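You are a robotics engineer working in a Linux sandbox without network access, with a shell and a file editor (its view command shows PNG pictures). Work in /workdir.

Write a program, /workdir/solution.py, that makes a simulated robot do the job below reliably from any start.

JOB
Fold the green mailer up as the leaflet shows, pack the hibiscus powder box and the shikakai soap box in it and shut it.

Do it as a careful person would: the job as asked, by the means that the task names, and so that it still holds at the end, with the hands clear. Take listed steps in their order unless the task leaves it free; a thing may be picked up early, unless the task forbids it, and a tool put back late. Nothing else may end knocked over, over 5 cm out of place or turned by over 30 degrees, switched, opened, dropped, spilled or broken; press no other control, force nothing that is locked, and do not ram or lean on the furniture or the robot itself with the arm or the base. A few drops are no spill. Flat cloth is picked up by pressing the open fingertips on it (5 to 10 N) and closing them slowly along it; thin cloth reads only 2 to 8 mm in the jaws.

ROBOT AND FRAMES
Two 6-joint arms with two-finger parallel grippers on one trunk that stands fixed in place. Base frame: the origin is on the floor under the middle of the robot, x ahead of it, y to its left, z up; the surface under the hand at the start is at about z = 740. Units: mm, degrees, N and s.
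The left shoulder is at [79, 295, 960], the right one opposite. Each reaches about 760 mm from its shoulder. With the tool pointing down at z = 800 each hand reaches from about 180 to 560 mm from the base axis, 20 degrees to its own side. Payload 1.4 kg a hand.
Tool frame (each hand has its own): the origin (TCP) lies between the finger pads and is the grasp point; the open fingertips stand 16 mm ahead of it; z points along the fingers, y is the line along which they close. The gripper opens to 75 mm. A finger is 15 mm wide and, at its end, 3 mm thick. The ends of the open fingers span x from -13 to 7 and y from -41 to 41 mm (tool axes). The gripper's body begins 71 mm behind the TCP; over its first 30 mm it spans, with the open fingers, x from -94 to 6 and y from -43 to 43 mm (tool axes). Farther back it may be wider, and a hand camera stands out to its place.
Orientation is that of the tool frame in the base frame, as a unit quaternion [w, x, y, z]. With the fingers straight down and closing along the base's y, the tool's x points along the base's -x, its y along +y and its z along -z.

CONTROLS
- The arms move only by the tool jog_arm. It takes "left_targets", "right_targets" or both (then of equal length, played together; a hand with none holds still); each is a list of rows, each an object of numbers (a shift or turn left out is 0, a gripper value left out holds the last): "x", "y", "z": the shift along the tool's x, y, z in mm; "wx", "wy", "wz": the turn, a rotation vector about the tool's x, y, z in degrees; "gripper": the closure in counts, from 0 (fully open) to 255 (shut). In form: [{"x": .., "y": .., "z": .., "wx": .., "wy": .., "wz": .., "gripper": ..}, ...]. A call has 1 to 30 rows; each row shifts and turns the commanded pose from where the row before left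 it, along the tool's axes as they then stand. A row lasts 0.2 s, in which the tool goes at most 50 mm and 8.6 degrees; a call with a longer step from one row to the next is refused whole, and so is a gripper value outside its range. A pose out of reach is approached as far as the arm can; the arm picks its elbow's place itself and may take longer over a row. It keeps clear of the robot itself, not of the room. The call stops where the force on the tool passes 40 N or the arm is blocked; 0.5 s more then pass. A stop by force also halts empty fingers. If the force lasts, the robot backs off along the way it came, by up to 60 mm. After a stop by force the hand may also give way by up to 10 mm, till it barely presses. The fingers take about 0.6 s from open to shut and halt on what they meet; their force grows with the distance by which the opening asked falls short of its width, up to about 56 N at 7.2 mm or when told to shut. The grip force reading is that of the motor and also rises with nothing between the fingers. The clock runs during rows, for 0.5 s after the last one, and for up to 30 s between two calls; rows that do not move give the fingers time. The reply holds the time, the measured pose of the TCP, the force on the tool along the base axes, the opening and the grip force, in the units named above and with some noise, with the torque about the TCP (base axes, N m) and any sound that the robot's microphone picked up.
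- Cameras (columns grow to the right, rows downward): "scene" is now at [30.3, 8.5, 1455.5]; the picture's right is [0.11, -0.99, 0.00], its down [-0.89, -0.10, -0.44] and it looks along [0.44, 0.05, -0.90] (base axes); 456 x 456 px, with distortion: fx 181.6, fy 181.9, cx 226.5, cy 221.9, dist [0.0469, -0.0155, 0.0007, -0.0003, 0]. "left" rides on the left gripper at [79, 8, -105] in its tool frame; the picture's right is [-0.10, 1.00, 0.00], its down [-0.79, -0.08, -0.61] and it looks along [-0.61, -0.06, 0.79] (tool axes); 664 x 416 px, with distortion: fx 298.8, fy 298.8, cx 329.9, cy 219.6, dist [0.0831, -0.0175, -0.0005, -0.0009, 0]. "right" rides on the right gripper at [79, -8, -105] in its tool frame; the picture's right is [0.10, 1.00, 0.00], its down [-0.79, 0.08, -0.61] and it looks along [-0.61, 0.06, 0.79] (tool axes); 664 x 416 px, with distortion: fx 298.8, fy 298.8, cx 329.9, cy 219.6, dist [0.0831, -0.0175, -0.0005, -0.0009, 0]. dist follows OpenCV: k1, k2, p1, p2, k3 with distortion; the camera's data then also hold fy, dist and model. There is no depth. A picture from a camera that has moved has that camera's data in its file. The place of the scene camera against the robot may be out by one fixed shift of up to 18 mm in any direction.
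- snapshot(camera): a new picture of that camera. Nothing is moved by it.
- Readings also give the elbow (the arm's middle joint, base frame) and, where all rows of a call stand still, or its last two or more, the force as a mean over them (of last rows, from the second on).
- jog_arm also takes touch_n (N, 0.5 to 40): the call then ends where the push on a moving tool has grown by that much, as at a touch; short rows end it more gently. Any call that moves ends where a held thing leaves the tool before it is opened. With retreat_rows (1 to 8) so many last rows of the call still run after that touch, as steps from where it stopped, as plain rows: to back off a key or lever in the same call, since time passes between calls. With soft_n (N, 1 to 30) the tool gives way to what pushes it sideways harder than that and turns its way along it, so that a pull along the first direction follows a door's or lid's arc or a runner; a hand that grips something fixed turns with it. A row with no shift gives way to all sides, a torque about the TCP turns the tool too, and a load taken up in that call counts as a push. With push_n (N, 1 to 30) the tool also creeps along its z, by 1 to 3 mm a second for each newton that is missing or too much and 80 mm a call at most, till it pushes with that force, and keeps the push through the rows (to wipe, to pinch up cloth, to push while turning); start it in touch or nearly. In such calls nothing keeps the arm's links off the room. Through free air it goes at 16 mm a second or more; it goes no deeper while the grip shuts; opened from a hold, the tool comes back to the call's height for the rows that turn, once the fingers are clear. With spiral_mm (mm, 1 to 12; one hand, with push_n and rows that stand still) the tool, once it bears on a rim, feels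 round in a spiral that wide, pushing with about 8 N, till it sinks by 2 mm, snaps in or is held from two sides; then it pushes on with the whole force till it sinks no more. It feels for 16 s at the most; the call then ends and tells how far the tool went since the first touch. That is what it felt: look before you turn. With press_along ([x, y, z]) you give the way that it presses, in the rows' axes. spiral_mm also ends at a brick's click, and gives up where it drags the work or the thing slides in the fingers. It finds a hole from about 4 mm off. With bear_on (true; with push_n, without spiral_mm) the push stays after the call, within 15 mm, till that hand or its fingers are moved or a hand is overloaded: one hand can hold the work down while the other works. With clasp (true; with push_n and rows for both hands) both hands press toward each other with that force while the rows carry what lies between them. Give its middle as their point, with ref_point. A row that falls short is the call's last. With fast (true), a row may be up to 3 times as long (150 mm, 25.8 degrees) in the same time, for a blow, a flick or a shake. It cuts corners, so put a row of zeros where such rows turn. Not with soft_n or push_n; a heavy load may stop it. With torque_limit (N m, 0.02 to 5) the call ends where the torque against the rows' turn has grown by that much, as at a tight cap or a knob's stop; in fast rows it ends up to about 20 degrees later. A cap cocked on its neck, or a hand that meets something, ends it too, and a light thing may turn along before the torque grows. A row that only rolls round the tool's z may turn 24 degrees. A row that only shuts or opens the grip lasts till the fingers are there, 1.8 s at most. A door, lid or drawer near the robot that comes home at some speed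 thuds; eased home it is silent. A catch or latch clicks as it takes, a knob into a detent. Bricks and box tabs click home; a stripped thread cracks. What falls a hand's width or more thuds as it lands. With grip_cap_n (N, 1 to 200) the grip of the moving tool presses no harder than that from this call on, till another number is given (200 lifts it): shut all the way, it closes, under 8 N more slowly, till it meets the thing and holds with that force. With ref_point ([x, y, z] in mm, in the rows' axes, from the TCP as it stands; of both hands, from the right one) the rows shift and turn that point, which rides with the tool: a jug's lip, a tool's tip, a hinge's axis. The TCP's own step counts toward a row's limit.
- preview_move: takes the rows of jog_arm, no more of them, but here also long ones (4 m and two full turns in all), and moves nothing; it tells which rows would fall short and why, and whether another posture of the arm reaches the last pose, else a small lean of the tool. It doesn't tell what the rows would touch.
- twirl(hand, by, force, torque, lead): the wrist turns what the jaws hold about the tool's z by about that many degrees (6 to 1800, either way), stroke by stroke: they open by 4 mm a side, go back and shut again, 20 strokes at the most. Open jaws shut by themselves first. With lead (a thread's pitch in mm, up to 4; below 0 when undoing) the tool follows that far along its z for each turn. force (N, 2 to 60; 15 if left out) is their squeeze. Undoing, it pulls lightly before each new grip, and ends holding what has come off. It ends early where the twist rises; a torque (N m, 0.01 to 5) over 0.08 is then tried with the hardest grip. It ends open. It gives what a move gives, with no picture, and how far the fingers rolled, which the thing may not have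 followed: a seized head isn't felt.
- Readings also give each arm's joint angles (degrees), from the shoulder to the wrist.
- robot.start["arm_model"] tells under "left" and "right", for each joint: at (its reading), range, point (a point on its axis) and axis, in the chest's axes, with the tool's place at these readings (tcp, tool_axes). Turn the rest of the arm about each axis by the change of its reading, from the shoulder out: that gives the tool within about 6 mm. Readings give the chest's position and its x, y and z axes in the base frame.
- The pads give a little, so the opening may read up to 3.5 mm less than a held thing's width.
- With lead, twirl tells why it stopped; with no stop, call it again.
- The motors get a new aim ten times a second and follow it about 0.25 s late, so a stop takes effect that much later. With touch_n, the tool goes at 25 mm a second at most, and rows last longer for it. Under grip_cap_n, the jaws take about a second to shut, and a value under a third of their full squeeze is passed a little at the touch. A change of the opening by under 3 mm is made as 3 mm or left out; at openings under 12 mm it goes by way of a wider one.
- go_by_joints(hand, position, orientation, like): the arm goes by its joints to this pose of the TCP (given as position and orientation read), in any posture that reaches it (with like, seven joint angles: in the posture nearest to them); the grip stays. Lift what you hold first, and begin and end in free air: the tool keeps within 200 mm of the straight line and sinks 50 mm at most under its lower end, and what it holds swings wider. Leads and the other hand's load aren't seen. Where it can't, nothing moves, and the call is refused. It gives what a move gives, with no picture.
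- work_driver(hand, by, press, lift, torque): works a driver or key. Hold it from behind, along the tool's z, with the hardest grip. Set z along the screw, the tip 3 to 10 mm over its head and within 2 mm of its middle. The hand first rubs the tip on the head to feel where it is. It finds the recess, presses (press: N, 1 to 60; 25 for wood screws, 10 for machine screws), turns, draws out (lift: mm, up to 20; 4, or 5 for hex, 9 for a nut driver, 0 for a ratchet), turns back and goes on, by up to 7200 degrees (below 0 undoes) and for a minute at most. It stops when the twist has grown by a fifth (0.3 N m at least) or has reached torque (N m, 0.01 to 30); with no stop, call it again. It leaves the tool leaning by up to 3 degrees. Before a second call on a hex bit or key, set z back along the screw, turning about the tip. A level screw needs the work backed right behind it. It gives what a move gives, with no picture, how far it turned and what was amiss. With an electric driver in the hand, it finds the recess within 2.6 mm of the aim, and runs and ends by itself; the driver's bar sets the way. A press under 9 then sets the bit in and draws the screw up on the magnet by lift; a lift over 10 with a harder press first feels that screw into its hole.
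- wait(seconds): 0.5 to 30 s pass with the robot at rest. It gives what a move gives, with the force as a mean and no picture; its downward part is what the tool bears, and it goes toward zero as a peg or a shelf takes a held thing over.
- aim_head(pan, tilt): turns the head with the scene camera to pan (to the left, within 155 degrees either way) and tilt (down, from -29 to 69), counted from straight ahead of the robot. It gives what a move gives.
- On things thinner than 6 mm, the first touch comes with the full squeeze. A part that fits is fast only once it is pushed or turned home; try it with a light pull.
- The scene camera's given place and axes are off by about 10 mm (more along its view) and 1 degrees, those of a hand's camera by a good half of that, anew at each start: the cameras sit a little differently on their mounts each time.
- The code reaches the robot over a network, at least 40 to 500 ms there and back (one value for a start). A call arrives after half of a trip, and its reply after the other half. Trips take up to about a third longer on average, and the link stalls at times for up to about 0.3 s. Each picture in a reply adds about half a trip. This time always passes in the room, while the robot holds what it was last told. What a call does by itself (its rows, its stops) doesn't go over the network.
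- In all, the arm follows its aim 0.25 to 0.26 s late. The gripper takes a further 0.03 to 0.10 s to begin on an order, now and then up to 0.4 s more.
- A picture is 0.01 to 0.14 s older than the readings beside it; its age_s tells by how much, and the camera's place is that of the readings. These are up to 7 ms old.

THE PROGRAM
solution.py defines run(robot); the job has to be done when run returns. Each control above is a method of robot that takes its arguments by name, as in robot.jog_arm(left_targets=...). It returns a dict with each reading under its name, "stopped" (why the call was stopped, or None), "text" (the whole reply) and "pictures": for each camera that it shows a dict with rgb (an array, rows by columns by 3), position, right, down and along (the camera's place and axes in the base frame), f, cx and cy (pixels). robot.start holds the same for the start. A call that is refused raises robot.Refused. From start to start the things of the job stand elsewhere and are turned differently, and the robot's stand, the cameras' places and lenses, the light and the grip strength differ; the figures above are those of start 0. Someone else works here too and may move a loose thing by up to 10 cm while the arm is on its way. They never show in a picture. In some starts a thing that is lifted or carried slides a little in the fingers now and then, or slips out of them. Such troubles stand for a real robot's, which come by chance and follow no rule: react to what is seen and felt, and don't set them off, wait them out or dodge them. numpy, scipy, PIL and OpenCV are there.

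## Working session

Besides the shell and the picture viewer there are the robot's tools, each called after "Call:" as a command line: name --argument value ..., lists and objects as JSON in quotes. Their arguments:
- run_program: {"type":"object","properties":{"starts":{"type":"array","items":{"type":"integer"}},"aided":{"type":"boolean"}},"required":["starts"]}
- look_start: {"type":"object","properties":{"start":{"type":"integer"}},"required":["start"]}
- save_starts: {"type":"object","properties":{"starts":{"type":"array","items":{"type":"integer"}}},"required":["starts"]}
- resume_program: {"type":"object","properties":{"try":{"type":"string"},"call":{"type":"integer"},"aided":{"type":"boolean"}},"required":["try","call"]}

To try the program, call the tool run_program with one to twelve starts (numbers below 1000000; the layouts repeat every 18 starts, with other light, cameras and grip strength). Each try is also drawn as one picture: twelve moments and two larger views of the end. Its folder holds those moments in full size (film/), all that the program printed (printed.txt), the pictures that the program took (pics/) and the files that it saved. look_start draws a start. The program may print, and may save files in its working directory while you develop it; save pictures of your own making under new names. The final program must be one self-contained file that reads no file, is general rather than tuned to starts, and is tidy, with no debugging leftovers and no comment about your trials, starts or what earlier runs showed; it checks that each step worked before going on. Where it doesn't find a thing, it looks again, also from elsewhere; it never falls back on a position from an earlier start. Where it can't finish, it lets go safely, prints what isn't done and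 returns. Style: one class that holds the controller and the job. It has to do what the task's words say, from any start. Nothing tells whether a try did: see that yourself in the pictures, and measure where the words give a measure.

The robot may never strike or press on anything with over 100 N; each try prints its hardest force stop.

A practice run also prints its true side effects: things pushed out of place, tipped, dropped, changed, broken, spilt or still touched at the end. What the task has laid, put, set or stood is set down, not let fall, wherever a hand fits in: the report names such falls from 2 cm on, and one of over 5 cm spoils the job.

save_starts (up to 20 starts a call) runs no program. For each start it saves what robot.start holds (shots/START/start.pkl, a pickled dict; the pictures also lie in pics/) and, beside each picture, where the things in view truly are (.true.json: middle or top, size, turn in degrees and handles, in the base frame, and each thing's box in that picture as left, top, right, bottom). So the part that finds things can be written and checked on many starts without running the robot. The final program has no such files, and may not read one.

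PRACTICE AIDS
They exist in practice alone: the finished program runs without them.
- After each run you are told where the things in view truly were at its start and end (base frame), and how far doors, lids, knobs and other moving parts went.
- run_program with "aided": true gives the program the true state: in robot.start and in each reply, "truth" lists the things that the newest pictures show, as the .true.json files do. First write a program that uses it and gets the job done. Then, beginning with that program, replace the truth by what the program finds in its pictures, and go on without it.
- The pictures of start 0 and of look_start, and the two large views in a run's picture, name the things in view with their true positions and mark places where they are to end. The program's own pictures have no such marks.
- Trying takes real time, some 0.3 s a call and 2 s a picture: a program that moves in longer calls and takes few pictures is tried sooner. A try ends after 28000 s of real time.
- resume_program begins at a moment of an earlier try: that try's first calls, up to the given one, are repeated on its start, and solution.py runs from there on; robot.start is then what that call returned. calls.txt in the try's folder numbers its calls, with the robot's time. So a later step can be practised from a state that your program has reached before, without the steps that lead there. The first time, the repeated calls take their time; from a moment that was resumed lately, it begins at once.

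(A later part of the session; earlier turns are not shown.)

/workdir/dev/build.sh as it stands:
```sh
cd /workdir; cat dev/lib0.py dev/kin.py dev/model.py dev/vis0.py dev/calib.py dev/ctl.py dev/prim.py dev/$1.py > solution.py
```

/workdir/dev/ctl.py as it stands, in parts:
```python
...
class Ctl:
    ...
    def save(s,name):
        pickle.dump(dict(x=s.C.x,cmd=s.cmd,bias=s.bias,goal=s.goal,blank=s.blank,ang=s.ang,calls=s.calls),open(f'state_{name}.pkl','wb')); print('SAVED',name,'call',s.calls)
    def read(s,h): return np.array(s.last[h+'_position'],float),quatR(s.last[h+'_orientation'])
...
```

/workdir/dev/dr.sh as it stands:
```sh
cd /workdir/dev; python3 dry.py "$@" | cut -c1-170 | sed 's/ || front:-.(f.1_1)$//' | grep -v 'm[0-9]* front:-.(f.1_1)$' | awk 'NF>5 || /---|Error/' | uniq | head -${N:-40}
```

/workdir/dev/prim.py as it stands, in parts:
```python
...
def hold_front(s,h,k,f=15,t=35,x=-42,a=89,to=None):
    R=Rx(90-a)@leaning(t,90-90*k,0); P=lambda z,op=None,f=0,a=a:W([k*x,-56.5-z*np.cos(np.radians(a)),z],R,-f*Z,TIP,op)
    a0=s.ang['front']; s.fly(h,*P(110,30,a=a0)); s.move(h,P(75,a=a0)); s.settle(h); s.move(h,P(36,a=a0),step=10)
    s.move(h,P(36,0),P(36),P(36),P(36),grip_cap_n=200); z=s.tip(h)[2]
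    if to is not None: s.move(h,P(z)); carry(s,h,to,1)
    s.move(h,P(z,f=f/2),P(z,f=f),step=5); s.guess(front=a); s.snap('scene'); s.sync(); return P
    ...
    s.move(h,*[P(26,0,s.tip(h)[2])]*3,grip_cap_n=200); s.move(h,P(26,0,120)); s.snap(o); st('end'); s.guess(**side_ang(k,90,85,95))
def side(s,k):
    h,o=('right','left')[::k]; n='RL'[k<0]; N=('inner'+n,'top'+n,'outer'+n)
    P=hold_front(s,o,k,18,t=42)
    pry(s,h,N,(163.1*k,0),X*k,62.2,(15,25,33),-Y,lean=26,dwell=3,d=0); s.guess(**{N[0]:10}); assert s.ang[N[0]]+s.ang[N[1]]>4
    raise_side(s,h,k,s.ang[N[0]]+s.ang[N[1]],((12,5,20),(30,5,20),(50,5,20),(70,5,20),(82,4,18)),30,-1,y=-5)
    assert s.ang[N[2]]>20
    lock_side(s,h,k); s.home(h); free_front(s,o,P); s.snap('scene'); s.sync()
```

```bash
cd /workdir/dev; cat geom.py dry.py vis0.py calib.py mont.py; cat e31.py e32.py e33.py; tail -32 ../runs/069_start13/trace.txt | cut -c1-220
```

```text
"""offline helper: hand shapes, clearances, drawings (mailer frame)"""
for _f in ('lib0','kin','model','vis0','calib','ctl'): exec(open(f'/workdir/dev/{_f}.py').read())
from scipy.spatial import ConvexHull
def box(x,y,z): return np.array([[a,b,c] for a in x for b in y for c in z],float)
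def hand_parts(op):
    P={}
    sec=[(16,-6,3),(-13,-29,7),(-42,-56,18),(-59,-82,26),(-65,-88,26)]
    for sg in (1,-1):
        for i,(a,b) in enumerate(zip(sec,sec[1:])):
            P[f'f{sg:+d}_{i}']=np.array([[x,sg*(op/2+y),z] for z,x0,t in (a,b) for x in (x0,6) for y in (0,t)],float)
    P['body']=box((-94,6),(-43,43),(-101,-65))
    P['motor']=np.array([[-44+32*np.cos(a),32*np.sin(a),z] for a in np.arange(8)*np.pi/4 for z in (-101,-192)])
    P['cam']=box((66,100),(-25,25),(-130,-96)); P['strut']=box((-12,70),(-12,12),(-126,-110)); P['conn']=box((-98,-70),(-15,15),(-122,-80))
    return P
def sample(V,step=6):
    H=ConvexHull(V); E={tuple(sorted((t[i],t[(i+1)%3]))) for t in H.simplices for i in range(3)}
    return np.concatenate([np.linspace(V[a],V[b],int(np.linalg.norm(V[a]-V[b])/step)+2) for a,b in E]),H.equations
_C={}
def placed(tip,R,op):
    if op not in _C: _C[op]={n:(V,*sample(V)) for n,V in hand_parts(op).items()}
    p=np.asarray(tip,float)-R@TIP; out={}
    for n,(V,S,E) in _C[op].items():
        N=E[:,:3]@R.T; out[n]=(V@R.T+p,S@R.T+p,np.c_[N,E[:,3]-N@p])
    return out
def dist(S,E): return (S@E[:,:3].T+E[:,3]).max(1).min()
def clear_hands(A,B):
    return min((min(dist(a[1],b[2]),dist(b[1],a[2])),n,m) for n,a in A.items() for m,b in B.items())
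_G={}
for _n,_v in PANELS.items():
    _p=np.array(_v[3],'f4'); _g=[(x,y,0) for x in np.arange(_p[:,0].min(),_p[:,0].max(),5) for y in np.arange(_p[:,1].min(),_p[:,1].max(),5) if cv2.pointPolygonTest(_p,(float(x),float(y)),False)>0]
    _e=np.concatenate([np.linspace([*a,0],[*b,0],int(np.linalg.norm(a-b)/2)+2) for a,b in zip(_p,np.roll(_p,-1,0))]); _G[_n]=np.r_[_g,_e]
def clear_mailer(A,ang,lim=12):
    F=frames(ang); out={}
    for n,G in _G.items():
        S=G@F[n][0].T+F[n][1]; d,k=min((dist(S,a[2]),k) for k,a in A.items())
        if d-1.35<lim: out[n]=(round(d-1.35),k)
    z,k=min((a[0][:,2].min(),k) for k,a in A.items())
    if z<lim: out['table']=(round(z),k)
    return out
def draw(scenes,file='/workdir/pics/a.png',sc=.8):
    rows=[]
    for ang,hands in scenes:
        F=frames(ang); ims=[]
        for V,o in ((np.array([X,-Y]),(250,260)),(np.array([X,-Z]),(250,330)),(np.array([Y,-Z]),(230,330))):
            im=np.full((int(430*sc),int(500*sc),3),255,'u1'); f=lambda P:np.round((P@V.T+o)*sc*4).astype('i4')
            for n,v in PANELS.items(): cv2.polylines(im,[f(np.array([[*p,0] for p in v[3]])@F[n][0].T+F[n][1])],True,(0,130,0),1,cv2.LINE_AA,2)
            for A,c in zip(hands,((200,0,0),(0,0,200))):
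                for a in A.values(): cv2.polylines(im,[cv2.convexHull(f(a[0]))],True,c,1,cv2.LINE_AA,2)
            ims.append(im)
        rows.append(np.hstack(ims))
    Image.fromarray(np.vstack(rows)).save(file)
def marg(h,tip,R,blank):
    M=Rz(blank[2]); return ik(h,np.array([*blank[:2],TABLE])+M@(np.asarray(tip,float)-R@TIP),M@R)
def padpose(pad,R,op,side):
    """fingertip centre when the finger on the given side (a direction) has its pad tip at pad"""
    return np.asarray(pad,float)-R[:,1]*np.sign(R[:,1]@side)*op/2
def centre(w):
    o=w[2]; return w[0]+w[1]@(TIP-o['pt'])
def hand(w,op=None):
    op=round((255-w[2]['g'])*75/255) if op is None else op
    return placed(centre(w),w[1],op)
def plate(h,w,blank):
    M=Rz(blank[2]); q,m=marg(h,centre(w),w[1],blank); p,R,pts,ax=fk(h,q,True)
    P=np.concatenate([np.linspace(a,b,6) for a,b in ((pts[2],pts[3]),(pts[3],pts[4]),(pts[4],pts[4]+R[:,2]*80))]+[[p+R@[82,0,-112]]])
    d=np.hypot(np.maximum(P[:,0]-148,0),np.maximum(abs(P[:,2]-883)-10,0)).min()-38
    return q,m,d
def capsules(h,p,R):
    q=ik(h,p,R)[0]; _,_,pts,ax=fk(h,q,True)
    return np.concatenate([np.linspace(a,b,n) for a,b,n in ((pts[2],pts[3],10),(pts[3],pts[4],4),(pts[4],pts[4]+R[:,2]*60,3))])
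def report(h,ws,angs,blank,other=None,lim=10):
    for w,ang in zip(ws,angs):
        A=hand(w); q,m,d=plate(h,w,blank)
        print(np.round(w[0]).astype(int),'m %.0f pl %.0f'%(m,d),np.round(q).astype(int),clear_mailer(A,ang,lim),('| hands %.0f %s %s'%clear_hands(A,hand(other)),clear_mailer(hand(other),ang,lim)) if other else '')
from scipy.spatial import cKDTree
def cloud(op,step=9):
    out=[]
    for n,V in hand_parts(op).items():
        H=ConvexHull(V)
        for t in H.simplices:
            a,b,c=V[t]; k=int(max(np.linalg.norm(a-b),np.linalg.norm(a-c),np.linalg.norm(b-c))/(step/3 if n[-1]=='0' else step))+1
            out+=[a+(b-a)*i/k+(c-a)*j/k for i in range(k+1) for j in range(k+1-i)]
    out=np.array(out); sc=np.where(out[:,2:]>-13,step/3,step); return out[np.unique(np.round(np.c_[out/sc,sc]),axis=0,return_index=True)[1]]-TIP
def search_hold(h,ways,blank,xs,ys,op=0,top=6,ts=(0,15,25,35,45)):
    C={}; P=[]; Mq=[]
    for w,o,ang in ways:
        if o not in C: C[o]=cloud(o)
        P.append(C[o]@w[1].T+centre(w)); F=frames(ang); Mq+=[G@F[n][0].T+F[n][1] for n,G in _G.items() if n!='base']
    Mq=np.unique(np.round(np.concatenate(Mq)/2)*2,axis=0); Mq=Mq[Mq[:,2]>5]
    T=cKDTree(np.concatenate(P)); TM=cKDTree(Mq); c=cloud(op,14); res=[]
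    for t in ts:
        for az in (range(0,360,30) if t else [0]):
            for roll in (range(0,360,45) if op==0 else (90,270)):
                ca,sa=cs(az); R=rot([sa,-ca,0],t)@Rz(az+roll)@DOWN; cr=c@R.T
                for x in xs:
                    for y in ys:
                        p=np.array([x,y,2.7]); q,m,pl=plate(h,W(p,R),blank)
                        if m<6 or pl<20: continue
                        d=T.query(cr+p,distance_upper_bound=45)[0].min()
                        if d<8: continue
                        e=TM.query(cr+p,distance_upper_bound=30)[0].min(); res.append((min(d-4,2*e,2*m,40)+.02*min(d,45)+.02*min(e,30)-t*.01,x,y,t,az,roll,d,e,m))
    for r in sorted(res)[::-1][:top]: sys.stdout.write('   hold score %.0f at (%d,%d) t%d az%d roll%d hands %.0f mailer %.0f m %.0f\n'%r)
def ikv(h,P,Rt):
    """vectorised joint margin and plate clearance"""
    s=SIDE[h]; R6=Rt@DOWN; Wp=P-R6@[-44,0,-166.3]; Wr=Wp-[60,300.*s,960]; a=np.arctan2(Wr[:,1],Wr[:,0]); c,n=np.cos(a)[:,None],np.sin(a)[:,None]
    M0=c*R6[:,0]+n*R6[:,1]; M1=-n*R6[:,0]+c*R6[:,1]; pitch=np.arctan2(M0[:,2],R6[:,2,2]); side=-np.arcsin(np.clip(M1[:,2],-1,1)); roll=np.arctan2(M1[:,0],M1[:,1])
    u=np.hypot(Wr[:,0],Wr[:,1])-20+74*np.sin(pitch); v=Wr[:,2]+74*np.cos(pitch); d=np.hypot(u,v); L=np.hypot(245,60); b=np.arccos(np.clip((d*d-264**2-L*L)/(2*264*L),-1,1))
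    q2=np.arctan2(u,v)-np.arctan2(L*np.sin(b),264+L*np.cos(b)); q3=b+np.arctan2(60,245); q=np.degrees(np.c_[-s*a,q2,q3,pitch+np.pi-q2-q3,np.pi/2+s*side,s*roll])
    m=np.minimum(np.minimum(q-QLIM[:,0],QLIM[:,1]-q).min(1),(264+L-d)/2)
    wr=np.c_[60+(u+20)*c[:,0],0*u,960+v]; Q=np.stack([wr,Wp,Wp+Rt[:,:,2]*80,P+Rt@[82,0,-112]],1)
    return m,np.hypot(np.maximum(Q[...,0]-148,0),np.maximum(abs(Q[...,2]-883)-10,0)).min(1)-38
def feas_map(ways,yaws):
    xs=np.arange(300,541,30); ys=np.arange(150,-251,-50); rows=['']*len(xs)
    for yaw in yaws:
        M=Rz(yaw); B=np.array([[x,y,TABLE] for x in xs for y in ys]); m=np.full(len(B),99.); pl=m.copy()
        for h,w in ways:
            a,b=ikv(h,B+M@(centre(w)-w[1]@TIP),np.broadcast_to(M@w[1],(len(B),3,3))); m=np.minimum(m,a); pl=np.minimum(pl,b)
        ch=np.where(m<3,'.',np.where(pl<12,'p',np.minimum(m//3,9).astype(int).astype(str))).reshape(len(xs),-1)
        rows=[r+' '+''.join(c) for r,c in zip(rows,ch)]
    sys.stdout.write('yaw '+''.join(f'{y:<10d}' for y in yaws)+' (columns y 150..-250)\n'+''.join(f'{x}{r}\n' for x,r in list(zip(xs,rows))[::-1]))

_ARM={'m5':np.array([[x,31*np.cos(a),31*np.sin(a)] for a in np.arange(10)*np.pi/5 for x in (35,92)]+[[x,y,42] for x in (35,92) for y in (-22,22)]),
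 'm4':np.array([[37*np.cos(a),y,74+37*np.sin(a)] for a in np.arange(10)*np.pi/5 for y in (-40,40)])}
_ARM={n:(V,*sample(V,10)) for n,V in _ARM.items()}
_FORE=box((-10,215),(-32,32),(25,92)); _FORE=(_FORE,*sample(_FORE,15))
def arm_parts(h,tip,R,blank):
    M=Rz(blank[2]); c=np.array([*blank[:2],TABLE]); q,m=marg(h,tip,R,blank); _,_,pts,ax=fk(h,q,True); sg=SIDE[h]
    R3=Rz(-sg*q[0])@Ry(q[1]+q[2]-90); R4=R3@Ry(q[3]-90); out={}
    for n,(V,S,E),Q,p in [(n,v,R4,pts[4]) for n,v in _ARM.items()]+[('fore',_FORE,R3,pts[2])]:
        Q=M.T@Q; p=M.T@(p-c); N=E[:,:3]@Q.T; out[n]=(V@Q.T+p,S@Q.T+p,np.c_[N,E[:,3]-N@p])
    return out
def whole(h,w,op,blank): return {**hand(w,op),**arm_parts(h,centre(w),w[1],blank)}
"""dry run of an experiment: python3 dry.py eN [x y yaw]"""
import sys
exec(open('/workdir/dev/geom.py').read()); exec(open('/workdir/dev/prim.py').read()); exec(open(f'/workdir/dev/{sys.argv[1]}.py').read())
class Mock:
    start=None
def _init(s,robot,state=None):
    s.C=Calib(); s.log=[]; s.calls=0; s.mech=[]; s.bias={h:np.zeros(3) for h in SIDE}; s.dry=True
    S=pickle.load(open(f'/workdir/runs/{state[0]}/state_{state[1]}.pkl','rb')); s.C.x=S['x']; s.cmd=S['cmd']; s.goal=S['goal']; s.blank=S['blank']; s.ang=S['ang']
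    if len(sys.argv)>4: s.blank=np.array(sys.argv[2:5],float)
    s.op={h:0 for h in SIDE}; s.true_blank=(0,)*5; s.pend=[]; s.trace=[]; s.all=[]; s.flying=False; s.pose={}; s.shots=[]; Mock.s=s
    s.last={'time':0,**{h+k:v for h in SIDE for k,v in (('_opening',50),('_gripper_force',9),('_wrist_force',np.zeros(3)))}}
def _hand(s,h):
    M,c=s.M(); p,R=s.C.true(h,ik(h,*s.cmd[h])[0]); return whole(h,W(M.T@(p+R@TIP-c),M.T@R),s.op[h],s.blank)
_rows=Ctl.rows
def rows(s,h,way,*a):
    s.pend+=[(h,w) for w in way]; return _rows(s,h,way,*a)
def play(s,paths,**kw):
    for h,v in paths.items():
        if len(v)>6 and (not s.pend or s.flying) and not os.environ.get('Q'):
            oh='left' if h=='right' else 'right'; other=whole(oh,s.pose[oh],s.op[oh],s.blank) if s.pose.get(oh) else _hand(s,oh)
            for i,r in list(enumerate(v))[1::2]:
                s.cmd[h]=r[:2]; A=_hand(s,h); D={k:v for k,v in clear_mailer(A,s.ang,6).items()}; c=clear_hands(A,other)[0]
                if D or c<15: sys.stdout.write(f'  FLY {h} {i}/{len(v)} {D} hands {c:.0f}\n')
        s.flying=False
        s.cmd[h]=v[-1][:2]; g=[r[2] for r in v if r[2] is not None]
        if not s.pend and len(v)>6: s.pose[h]=None
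        if not s.pend and g: s.op[h]=round((255-g[-1])*75/255)
    for h,w in s.pend:
        o=w[2]; s.ang.update(o.get('ang',{}))
        if 'g' in o: s.op[h]=round((255-o['g'])*75/255)
        A=whole(h,w,s.op[h],s.blank); q,m,d=plate(h,w,s.blank); oh='left' if h=='right' else 'right'; other=_hand(s,oh); c=clear_hands(A,other)[0]
        if s.pose.get(oh): other=whole(oh,s.pose[oh],s.op[oh],s.blank); c=min(c,clear_hands(A,other)[0])
        arms=np.linalg.norm(capsules(h,*s.world(centre(w),w[1]))[:,None]-capsules(oh,*s.cmd[oh]),axis=2).min()
        s.pose[h]=w; s.trace.append((w,s.op[h],dict(s.ang))); s.all.append((h,w))
        if o.get('show'): s.shots.append((dict(s.ang),[A,other]))
        f=lambda D:' '.join(f'{k}:{v[0]}({v[1]})' for k,v in D.items() if v[0]<(8 if v[1][:2] not in ('f+','f-') else (-10 if k=='table' else -3) if v[1][-1]=='0' else 0))
        line=f"{h[0]} {np.round(w[0]).astype(int)} m{m:.0f}"+(f' PLATE{d:.0f}' if d<15 else '')+(f' HANDS{c:.0f}' if c<18 else '')+' '+f(clear_mailer(A,s.ang)); o2=f(clear_mailer(other,s.ang))
        if os.environ.get('Q'): continue
        if m<8 or len(line.split('] ')[1].split())>1 or o2 or os.environ.get('V'): sys.stdout.write(line+(' || '+o2 if o2 else '')+(f' q{np.round(q).astype(int)}' if m<8 else '')+'\n')
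    s.pend=[]
    for h in paths: s.last[h+'_opening']=s.op[h]
    return True
_fly=Ctl.fly
def fly(s,h,tip,R,o={},grip=None):
    s.flying=True; s.pend.append((h,(tip,R,o))); return _fly(s,h,tip,R,o,grip)
Ctl.__init__=_init; Ctl.rows=rows; Ctl.play=play; Ctl.fly=fly; Ctl.LIMIT=-1e9
Ctl.read=lambda s,h:s.cmd[h]
for k in ('snap','sync','settle','save','call'): setattr(Ctl,k,lambda s,*a,**k:None)
Ctl.sync=lambda s:None
Ctl.guess=lambda s,**k:s.ang.update(k)
def place(s,goal,*a,**k):
    if len(sys.argv)<5: s.blank=np.array(goal,float)
Ctl.mark=lambda s:(setattr(s,'trace',[]),setattr(s,'all',[]))
Ctl.map=lambda s,*y:feas_map(s.all,y)
Ctl.search=lambda s,h,*a,**k:search_hold(h,s.trace,s.blank,*a,**k)
def print(*a): sys.stdout.write('' if os.environ.get('Q') else '--- '+str(a[0])[:30]+'\n')
run(None)
if Mock.s.shots: draw(Mock.s.shots)
def cam_R(p): return np.array([p['right'],p['down'],p['along']],float).T
def project(p,P,R=None,t=None):
    R=cam_R(p) if R is None else R; t=p['position'] if t is None else t
    c=(np.asarray(P,float)-t)@R; z=np.maximum(c[...,2],1e-3)
    x=c[...,0]/z;y=c[...,1]/z;k1,k2,p1,p2,k3=p['dist'];r2=np.minimum(x*x+y*y,4.0)
    f=1+r2*(k1+r2*(k2+r2*k3))
    return np.stack([p['f']*(x*f+2*p1*x*y+p2*(r2+2*x*x))+p['cx'],p['fy']*(y*f+p1*(r2+2*y*y)+2*p2*x*y)+p['cy']],-1)
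def ortho(p,c,M,box,sc,R=None,t=None):
    xs=np.arange(box[0],box[1],1/sc);ys=np.arange(box[3],box[2],-1/sc)
    gx,gy=np.meshgrid(xs,ys);P=c+np.stack([gx,gy,0*gx],-1)@M.T
    uv=project(p,P,R,t).astype('f4')
    return cv2.remap(p['rgb'],uv[...,0],uv[...,1],cv2.INTER_CUBIC)
from scipy.optimize import least_squares
from scipy.ndimage import map_coordinates,gaussian_filter
def greenness(p):
    im=cv2.GaussianBlur(p['rgb'].astype('f4'),(0,0),.7); return (im[...,1]-im[...,0])/(im.sum(-1)+20)
def orth(R):
    u,_,v=np.linalg.svd(R); return u@v
PO,NO=outline_samples()
def edge_obs(p,g,R,t,w):
    """outline of the flat blank: camera pose (R,t) in the mailer frame; returns points, tangents, pixels"""
    P=PO.copy(); P[:,2]=np.where(((t-P)*NO).sum(1)>0,0,THICK); T=np.cross(NO,Z)
    a=project(p,P,R,t); d=project(p,P+T,R,t)-a; d/=np.linalg.norm(d,axis=1)[:,None]+1e-9
    n=np.stack([d[:,1],-d[:,0]],1); n*=np.sign(((project(p,P+NO,R,t)-a)*n).sum(1))[:,None]
    s=np.arange(-w-4,w+4.01,.5); uv=a[:,None]+n[:,None]*s[None,:,None]
    q=map_coordinates(g,[uv[...,1],uv[...,0]],order=1,cval=np.nan)
    ok=~np.isnan(q).any(1)&((P-t)@R[:,2]>30); q=np.nan_to_num(q)
    k=np.argmax((q[:,:-6]-q[:,6:])[:,5:-5],1)+8; i=np.arange(len(P))
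    hi,lo=q[i,k-7],q[i,k+7]; ok&=(hi>.08)&(lo<-.045)
    mid=(hi+lo)/2; win=q[i[:,None],k[:,None]+np.arange(-5,6)]
    off=s[k]+.5*(np.clip((win-lo[:,None])/(hi-lo+1e-6)[:,None],0,1).sum(1)-5.5)
    return P[ok],n[ok],(a+n*off[:,None])[ok]
def fit_flat(p,R,t,ws=(30,20,12,6,4,3)):
    g=greenness(p); R0,t0=R,t; x=np.zeros(6)
    for w in ws:
        P,n,U=edge_obs(p,g,R,t,w)
        def res(x): return np.r_[((project(p,P,Rot.from_rotvec(x[:3]/200).as_matrix()@R0,t0+x[3:])-U)*n).sum(1),x*.03*(1+w/3)]
        r=least_squares(res,x,loss='cauchy',f_scale=max(.6,w/4)); x=r.x
        R,t=Rot.from_rotvec(x[:3]/200).as_matrix()@R0,t0+x[3:]
    return R,t,(P,n,U,r.fun[:-6])
MOUNT_T={h:np.array([79.2,7.85*s,-104.7]) for h,s in SIDE.items()}
MOUNT_R={h:orth(np.array([[-.0976*s,-.7865,-.6099],[.9952,-.0771*s,-.0598*s],[0,-.6128,.7902]])) for h,s in SIDE.items()}
def gravity_moments(h,q):
    p,R,pts,ax=fk(h,q,True)
    loads=[((pts[1]+pts[2])/2,1.2,1),((pts[2]+pts[3])/2,1.0,2),((pts[3]+pts[4])/2,.4,3),(pts[4],.4,4),(p+R@[-36,0,-90],.7,5)]
    piv=pts+[pts[4]]
    return np.array([sum(m*9.81e-3*np.cross(c-piv[j],-Z)@ax[j] for c,m,k in loads if k>=j) for j in range(6)])
APEX=np.array([5.5,38.6,16.])
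def find_tips(p,h):
    """Pixels of the two open fingertips in a hand camera's picture."""
    g=greenness(p); lum=cv2.GaussianBlur(p['rgb'].astype('f4').mean(-1),(0,0),.7); out={}
    for sg in (1,-1):
        tip,body=project(p,np.array([APEX*[1,sg,1],[-8,43*sg,-30]]),MOUNT_R[h],MOUNT_T[h]); u,v=body.astype(int)
        g0=np.median(g[v-6:v+7,u-6:u+7]); l0=np.median(lum[v-6:v+7,u-6:u+7])
        x0,y0=int(tip[0])-70,int(tip[1])-45
        big=lambda a: cv2.resize(a[y0:y0+150,x0:x0+140],None,fx=4,fy=4,interpolation=cv2.INTER_LINEAR)
        G=big(g)-g0; m=((G<.075)&(G>-.055)&(big(lum)<2.2*l0+25)).astype('u1')
        m=cv2.morphologyEx(m,cv2.MORPH_OPEN,cv2.getStructuringElement(cv2.MORPH_ELLIPSE,(15,15)))
        n,lab=cv2.connectedComponents(m); k=lab[min((v-y0)*4,599),np.clip((u-x0)*4,0,559)]
        if k==0: continue
        ys,xs=np.nonzero(lab==k); d=unit(tip-body); s=xs*d[0]+ys*d[1]; top=s>s.max()-8
        c=np.array([xs[top].mean(),ys[top].mean()]); c+=d*(s.max()-c@d)
        width=(s>s.max()-60).sum()/16
        if 110<width<260: out[sg]=(c-1.5)/4+[x0,y0]
    return out
class Calib:
    """Per arm: joint offsets 0:6, sag 6:9, base shift 9:12, base tilt 12:14, camera shift 14:17, camera turn 17:20."""
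    SIG=np.r_[.5,.6,.6,2.5,2,2.5, .06,.08,.3, 9,6,5, .3,.5, 4,4,4, .3,.3,.3]
    MEAN=np.r_[0,0,0,0,0,0, .03,.03,.25, 0,0,0, 0,0, 0,0,0, 0,0,0]
    def __init__(s):
        s.x={h:s.MEAN.copy() for h in SIDE}; s.views=[]; s.tips={h:[] for h in SIDE}; s.pic={}
    def true(s,h,q,x=None,g=None):
        x=s.x[h] if x is None else x; g=gravity_moments(h,q) if g is None else g
        p,R=fk(h,q+x[:6]+np.r_[0,x[6:9]*g[1:4],0,0]); b=np.array([60,300.*SIDE[h],960]); T=Rx(x[12])@Ry(x[13])
        return b+x[9:12]+T@(p-b),T@R
    def joints(s,h,p,R):
        x=s.x[h]; b=np.array([60,300.*SIDE[h],960]); T=Rx(x[12])@Ry(x[13])
        q=ik(h,b+T.T@(p-b-x[9:12]),T.T@R)[0]-x[:6]
        return q-np.r_[0,x[6:9]*gravity_moments(h,q)[1:4],0,0]
    def mount(s,h,x=None):
        x=s.x[h] if x is None else x
        return Rot.from_rotvec(np.radians(x[17:20])).as_matrix()@MOUNT_R[h],MOUNT_T[h]+x[14:17]
    def camera(s,h,q,x=None,g=None):
        p,R=s.true(h,q,x,g); C,t=s.mount(h,x); return R@C,p+R@t
    def pic_joints(s,h,p):
        R=orth(cam_R(p))@MOUNT_R[h].T; return ik(h,p['position']-R@MOUNT_T[h],R)[0]
    def add_flat(s,h,p,blank):
        q=s.pic_joints(h,p); R,t=s.camera(h,q); M=Rz(blank[2]); c=np.array([*blank[:2],TABLE]); s.pic[h]=p
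        R,t,(P,n,U,e)=fit_flat(p,M.T@R,M.T@(t-c))
        ok=abs(e)<1.2
        if ok.sum()<60 or ok.mean()<.7: return False
        k=max(1,ok.sum()//50); s.views.append((h,q,gravity_moments(h,q),P[ok][::k],n[ok][::k],U[ok][::k])); return True
    def solve(s,blank,sig=(8,8,2)):
        hs=list(SIDE); blank=np.array(blank,float)
        def res(v):
            b=blank+v[:3]; M=Rz(b[2]); c=np.array([*b[:2],TABLE]); X={h:v[3+20*i:23+20*i] for i,h in enumerate(hs)}; out=[v[:3]/sig]
            for h,q,g,P,n,U in s.views: out.append(((project(s.pic[h],c+P@M.T,*s.camera(h,q,X[h],g))-U)*n).sum(1)*.5)
            for h in hs:
                out.append((X[h]-s.MEAN)/s.SIG)
                for P,U in s.tips[h]: out.append((project(s.pic[h],P,*s.mount(h,X[h]))-U)*2)
            return np.concatenate(out)
        r=least_squares(res,np.r_[0,0,0,s.x['left'],s.x['right']],loss='soft_l1',f_scale=2,x_scale=np.r_[sig,s.SIG,s.SIG],max_nfev=12)
        s.x={h:r.x[3+20*i:23+20*i] for i,h in enumerate(hs)}; s.rms=np.std(r.fun)
        return blank+r.x[:3]
import sys,glob
from PIL import Image
# usage: mont.py cols scale files...
cols=int(sys.argv[1]);sc=float(sys.argv[2]);f=sys.argv[3:]
ims=[Image.open(x).convert('RGB') for x in f]
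ims=[i.rotate(180) if i.size==(664,416) else i for i in ims]
w=int(max(i.size[0] for i in ims)*sc);h=int(max(i.size[1] for i in ims)*sc)
W=Image.new('RGB',(w*cols,h*((len(f)+cols-1)//cols)))
from PIL import ImageDraw
for i,x in enumerate(ims):
    W.paste(x.resize((int(x.size[0]*sc),int(x.size[1]*sc)),Image.LANCZOS),(w*(i%cols),h*(i//cols)))
    ImageDraw.Draw(W).text((w*(i%cols)+3,h*(i//cols)+3),f[i].split('/')[-1],fill=(255,255,0))
W.save('/workdir/pics/a.png')
def run(robot):
    s=Ctl(robot,('055_start13','pried')); h='right'; s.mark()
    Q=fold_front(s,h,s.ang['front'],-X,LEAN,x0=22,a1=145); s.map(-45,-30,-15,0,15,30)
    s.move(h,Q(86,0),Q(86),grip_cap_n=200); carry(s,h,(400,-80,-55),2); s.move(h,Q(86,30),Q(86),Q(86)); leave(s,h); s.snap('scene'); s.sync(); print(A(s,'front','fearR'),s.blank)
    Q=pinch_front(s,h,(390,-20,-90),s.ang['front'])
    carry(s,h,(390,-20,-90),2); s.move(h,Q(40,30),Q(40),Q(40),Q(90)); s.home(h); s.snap('scene'); s.sync(); print(A(s,'front','fearR'),s.blank); s.save('front')
LEAN=30
def run(robot):
    s=Ctl(robot,('056_start13','front')); h='right'; N=('back','lid','wingR','bearR','bearL','front')
    def say(t): print(t,s.tip(h)-s.goal[h][0],A(s,*N),s.true_blank,s.last[h+'_opening'],s.last[h+'_gripper_force'])
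    pry(s,h,['wingR','lid'],(82,186),X,54,(15,26),-Y,lean=30,dwell=3); s.guess(wingR=9); assert s.ang['wingR']>5
    hold(s,'left',(-45,-10),leaning(25,0,0),14); s.sync()
    pt=take(s,h,'wingR',{'wingR':s.ang['wingR']},(136,178),-25,1,N[:3],cap=10)
    def P(a,w,b,f=0,op=None,d=0):
        p=on_panel('wingR',dict(back=a,wingR=w),pt+d*np.array(cs(b)),b,1,show=a in(90,156),op=op,F=-f*Z)
        return (p[0],on_panel('wingR',dict(back=min(a,130+(a-130)*.4),wingR=w),pt,b,1)[1],p[2])
    for ks in (((15,27,-22),(30,25,-10)),((45,22,3),(60,18,15)),((75,12,25),(90,5,28,1))):
        s.move(h,*[P(*k) for k in ks],step=14,turn=6); say(ks[-1][0])
    s.move(h,P(92,5,28,5)); s.move('left',W((-45,-10,12),s.goal['left'][1]),W((-60,-8,70),s.goal['left'][1]),W((-200,-8,70),s.goal['left'][1]))
    R=leaning(35,0,0); s.move("left",W((-200,0,12),R),W((-200,0,-6),R),W((-200,0,2),R,-14*Z),step=10); say('alone')
    for ks in (((105,0,28,4),(120,-5,26,4)),((135,-10,24,4),(145,-10,22,4)),((156,-10,22,4),)):
        s.move(h,*[P(*k) for k in ks],step=10,turn=6); say(ks[-1][0])
    s.snap('scene'); s.call('wait',seconds=30); say('held')
    s.move(h,P(145,-10,22,3),P(120,-5,26,2),P(100,0,28),P(88,0,28),step=14); s.move(h,P(88,0,28,0,40),P(88,0,28,0,40),P(88,0,28,0,40,70),grip_cap_n=200)
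    s.home(h); leave(s,'left'); s.snap('scene'); s.sync(); say('rest'); s.save('back')
def run(robot):
    s=Ctl(robot,('057_start13','back')); s.ang['back']=83
    for k,h,o in ((1,'right','left'),(-1,'left','right')):
        P=hold_front(s,o,k,to=(415,-10,-90) if k>0 else None,t=40)
        push_ear(s,h,k,'back'); push_ear(s,h,k,'front')
        if k<0: nudge_back(s,h,k)
        s.home(h); free_front(s,o,P); s.snap('scene'); s.sync()
    s.save('ears')
308 r* g42,-59,75 e1,-0,-1 F1,-1,0 op30.0/0 mv-0,0,0,0,0 
309 r* g42,-59,75 e-0,-1,-1 F0,-1,-1 op30.0/0 mv-0,0,0,0,0 
310 r* g42,-58,36 e-1,-0,2 F0,0,1 op30.0/0 mv-0,0,0,0,0 
311 r* g42,-57,36 e-2,0,2 F0,-2,0 op2.3/54 mv-1,0,1,0,0 
312 r* g42,-57,38 e1,-2,-4 F0,1,16 op2.3/54 mv-1,0,1,0,0 
314 l* g-228,0,50 e2,1,4 F1,0,2 op65.3/0 r g42,-57,38 e2,-3,-4 F0,-0,16 op2.3/54 mv-0,-0,1,-0,0 
315 l* g-228,0,7 e3,1,3 F-0,-1,0 op65.3/0 r g42,-57,38 e2,-3,-4 F0,-0,16 op2.3/54 mv-0,-0,1,-0,0 
316 l* g-228,0,7 e1,-0,0 F1,0,0 op65.3/0 r g42,-57,38 e2,-3,-4 F-0,0,17 op2.3/54 mv-0,-0,1,-0,0 
317 l* g-228,0,7 e0,-1,-1 F0,1,1 op65.3/0 r g42,-57,38 e2,-3,-4 F-1,1,16 op2.3/54 mv-0,-0,1,-0,0 
318 l* g-228,0,7 e-1,-1,-1 F0,-1,0 op65.3/0 r g42,-57,38 e2,-3,-4 F-0,-1,17 op2.3/54 mv-0,-0,1,-0,0 
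319 l* g-196,0,1 e-3,-3,-1 F1,-3,18 op65.1/0 r g42,-57,38 e2,-2,-4 F-1,0,16 op2.3/54 mv-0,-0,0,-0,0 
320 l* g-196,0,1 e-4,-3,-0 F-0,-1,18 op59.2/6 r g42,-57,38 e2,-2,-4 F-1,0,17 op2.3/54 mv-0,-0,0,-0,0 
321 l* g-168,0,3 e-3,-3,-1 F-2,-4,18 op56.7/10 r g42,-57,38 e2,-2,-4 F-0,1,15 op2.3/54 mv-0,-0,0,-0,0 innerL=13 wingL=0
322 l* g-168,0,3 e0,-3,-1 F-2,-5,17 op56.7/9 r g42,-57,38 e2,-2,-4 F-0,1,15 op2.3/53 mv-0,-0,0,-0,0 innerL=23 topL=1 wingL=-2
323 l* g-168,0,3 e1,-3,-1 F-2,-3,18 op56.7/10 r g42,-57,38 e2,-2,-4 F-1,1,16 op2.3/54 mv1,-0,0,-0,0 innerL=30
325 l* g-168,0,3 e-6,-2,3 F-2,-2,18 op73.7/0 r g42,-57,38 e2,-2,-4 F1,-1,17 op2.3/54 mv1,-0,0,-0,0 innerL=7 topR=78 topL=-2
326 l* g-162,0,48 e-7,2,-3 F-0,-0,-1 op74.8/0 r g42,-57,38 e2,-3,-4 F0,-0,17 op2.3/54 mv1,-0,1,-0,0 innerL=10
327 r g42,-57,38 e-5,0,2 F0,-0,-0 op2.3/54 mv-6,1,4,1,1 lid=-2
328 r g42,-57,38 e-3,-1,1 F0,1,0 op2.3/54 mv-2,-1,1,-0,0 
329 r g42,-57,38 e-3,-1,1 F1,-0,-0 op2.3/54 mv-2,-1,1,-0,0 
330 r g42,-57,38 e-3,-1,0 F-0,1,-1 op2.3/55 mv-2,-1,1,1,0 
331 r g42,-57,38 e-3,-1,0 F-0,-0,0 op2.3/54 mv-2,-1,1,1,0 
332 l* g-208,-5,1 e-0,8,18 F-3,-0,7 op29.8/0 r g42,-57,38 e-3,-1,0 F-0,0,-1 op2.3/54 mv-2,-1,1,1,0 
333 l* g-206,-5,20 e-2,3,1 F-1,2,-4 op30.4/0 r g42,-57,38 e-3,-1,0 F-1,-1,-1 op2.3/54 mv-2,-1,1,1,0 
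334 l* g-206,-5,22 e-1,3,2 F1,0,1 op0.0/37 r g42,-57,38 e-3,-1,0 F-1,1,-0 op2.3/54 mv-2,-1,1,1,0 
335 l* g-199,-5,45 e-1,4,5 F1,2,-3 op0.0/38 r g42,-57,38 e-3,-1,0 F-0,0,-0 op2.3/54 mv-2,-1,1,1,0 
336 l* g-180,-5,75 e4,3,4 F1,-1,-1 op0.0/37 r g42,-57,38 e-3,-1,0 F-0,1,-2 op2.3/54 mv-2,-1,1,1,0 
337 l* g-150,-5,101 e7,5,3 F-1,-1,-1 op0.0/37 r g42,-57,38 e-3,-1,0 F1,0,0 op2.3/54 mv-2,-1,1,1,0 
338 l* g-112,-5,114 e8,5,3 F-2,-2,-1 op0.0/38 r g42,-57,38 e-3,-1,0 F-0,-1,0 op2.3/54 mv-2,-1,1,1,0 
339 l* g-91,-5,116 e7,4,1 F-3,-1,-1 op0.0/38 r g42,-57,38 e-3,-1,0 F0,1,-0 op2.3/54 mv-2,-1,1,1,0 
341 l* g-180,-5,80 e-2,3,3 F1,-1,1 op0.0/38 r g42,-57,38 e-3,-1,0 F0,1,-0 op2.3/54 mv-2,-1,1,1,0 
342 l* g-201,-5,101 e-2,0,-3 F0,-0,-2 op30.0/0 r g42,-57,38 e-3,-1,0 F-1,-0,-0 op2.3/54 mv-2,-1,1,1,0 
```

View /workdir/runs/069_start13/film.png

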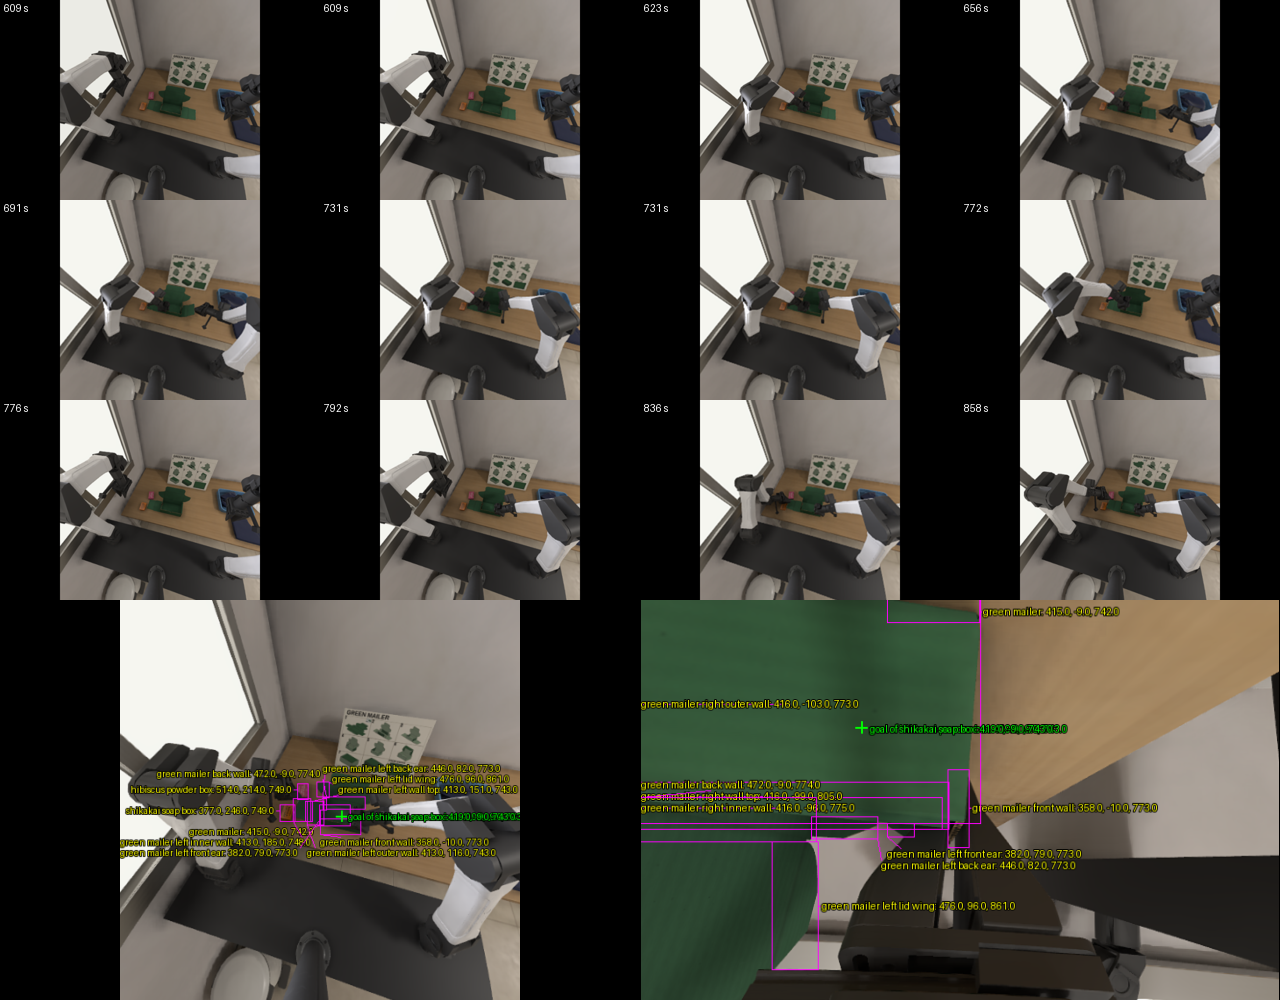

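```bash
cd /workdir/runs/069_start13; cat printed.txt | cut -c1-250 | tail -22; sed -n '324,334p' calls.txt | cut -c1-300; python3 ../../dev/mont.py 2 1.3 film/10_836s.png film/11_858s.png
```

```text
end outerR=90 topR=78 innerR=101 back=88 e [ 2.   0.1 -5.3] op 26.0 0.1
SAVED sideR call 304
('innerL', 'topL', 'outerL') [0 -0 -0 g0 o68.4,-0.5 i3.3,1.7] [0 -0 -0 g6 o66.2,-0.1 i7.0,1.8] [13 0 -0 g10 o64.4,13.6 i8.9,2.0] [23 1 -0 g9 o58.5,23.2 i5.6,2.6] [30 1 -0 g10 o54.1,29.8 i4.5,2.4] [30 1 -0 g10 o54.7,30.1 i5.1,2.7] rest [9.9, -1.5, 0.1
   >> 327 the left wrist leant on something, up to 20 N | stopped in row 21 (left hand): the arm was
   >> 328 the left forearm leant on something, up to 17 N | stopped in row 4 (left hand): the arm wa
   >> 329 the left forearm leant on something, up to 19 N | stopped in row 3 (left hand): the arm wa
   >> 330 the left forearm leant on something, up to 12 N | stopped in row 3 (left hand): the arm wa
   >> 331 the left forearm leant on something, up to 11 N | stopped in row 3 (left hand): the arm wa
   >> 332 the left forearm leant on something, up to 30 N
raised outerL=0 topL=-1 innerL=10 (415.0, -9.0, 742.0, -89.0, 0)
Traceback (most recent call last):
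  File "solution.py", line 665, in run
    side(s,1); s.save('sideR'); side(s,-1); s.save('tray')
                                ~~~~^^^^^^
  File "solution.py", line 661, in side
    assert s.ang[N[2]]>20
           ^^^^^^^^^^^^^^
AssertionError
324 817.5 s wait
325 818.8 s jog_arm
326 820.3 s jog_arm
327 825.1 s jog_arm
328 826.6 s jog_arm
329 827.9 s jog_arm
330 829.0 s jog_arm
331 830.2 s jog_arm
332 835.6 s jog_arm
333 837.1 s jog_arm
334 839.0 s jog_arm
```

View /workdir/pics/a.png

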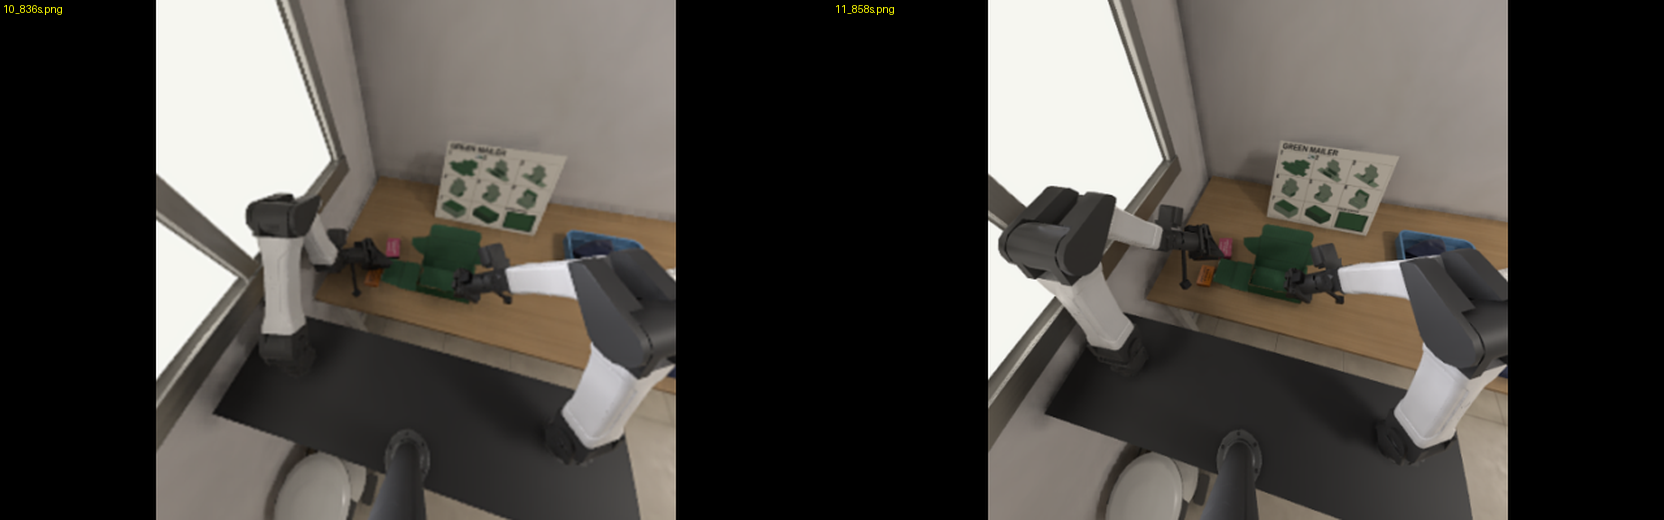

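```bash
cd /workdir/dev; python3 - <<'E'
s=open('prim.py').read()
s=s.replace("def side(s,k):","def side(s,k,to=None):").replace("P=hold_front(s,o,k,18,t=42)\n    pry","P=hold_front(s,o,k,18,t=42,to=to)\n    pry")
open('prim.py','w').write(s)
E
cat > e41.py <<'E'
def run(robot):
    s=Ctl(robot,('069_start13','sideR'))
    side(s,-1,(415,-90,-90)); s.save('tray')
E
sh dr.sh e41; sh build.sh e41
```

```text
l [-162    0    3] m63 wingL:3(body)
l [-162    0    3] m55 tuck:7(m5) wingL:3(body)
l [-162    0    3] m46 tuck:6(m5) wingL:3(body)
l [-160    0   11] m44 tuck:7(m5) wingL:4(body)
l [-156    0   48] m37 wingL:4(body)
--- ('innerL', 'topL', 'outerL')
  FLY left 1/25 {'tuck': (6, 'f-1_2')} hands 38
--- raised
l [-48   3  63] m60 tuck:6(body)
l [-48   3  46] m53 lid:5(body) wingL:5(body)
l [-56   3  35] m56 lid:5(body) wingL:4(body)
l [-65   3  27] m58 lid:5(body) wingL:5(body)
--- down
l [-91   3  24] m61 lid:5(body) outerL:-4(f+1_0) topL:-5(f-1_1) innerL:-6(f-1_1) fearL:-4(f-1_0) wingL:4(body)
--- shut
l [-91   3  24] m61 lid:5(body) outerL:-4(f+1_0) topL:-5(f-1_1) innerL:-6(f-1_1) fearL:-4(f-1_0) wingL:4(body)
--- 12
l [-91   3 -17] m63 base:-4(f+1_0) lid:4(body) outerL:-8(body) topL:-10(body) innerL:-10(f-1_2) fearL:-6(body) wingL:3(body) table:-17(f+1_0)
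l [-91   3 -17] m63 lid:4(body) outerL:-8(body) topL:-10(body) innerL:-10(body) fearL:-6(body) wingL:3(body) table:-17(f+1_0)
l [-91   3  24] m61 lid:5(body) innerL:-4(f-1_0) wingL:4(body)
l [-91   3  24] m61 lid:5(body) outerL:-4(f+1_0) topL:-5(f-1_1) innerL:-6(f-1_1) fearL:-4(f-1_0) wingL:4(body)
--- shut
l [-91   3  24] m61 lid:5(body) outerL:-4(f+1_0) topL:-5(f-1_1) innerL:-6(f-1_1) fearL:-4(f-1_0) wingL:4(body)
--- 12
l [-91   3 -17] m63 base:-4(f+1_0) lid:4(body) outerL:-8(body) topL:-10(body) innerL:-10(f-1_2) fearL:-6(body) wingL:3(body) table:-17(f+1_0)
l [-91   3 -17] m63 lid:4(body) outerL:-8(body) topL:-10(body) innerL:-10(body) fearL:-6(body) wingL:3(body) table:-17(f+1_0)
l [-91   3  24] m61 lid:5(body) innerL:-4(f-1_0) wingL:4(body)
l [-91   3  24] m61 lid:5(body) outerL:-4(f+1_0) topL:-5(f-1_1) innerL:-6(f-1_1) fearL:-4(f-1_0) wingL:4(body)
--- shut
l [-91   3  24] m61 lid:5(body) outerL:-4(f+1_0) topL:-5(f-1_1) innerL:-6(f-1_1) fearL:-4(f-1_0) wingL:4(body)
--- 12
l [-91   3 -17] m63 base:-4(f+1_0) lid:4(body) outerL:-8(body) topL:-10(body) innerL:-10(f-1_2) fearL:-6(body) wingL:3(body) table:-17(f+1_0)
l [-91   3 -17] m63 lid:4(body) outerL:-8(body) topL:-10(body) innerL:-10(body) fearL:-6(body) wingL:3(body) table:-17(f+1_0)
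l [-91   3  24] m61 lid:5(body) innerL:-4(f-1_0) wingL:4(body)
l [-91   3  24] m61 lid:5(body) wingL:4(body)
--- end
```

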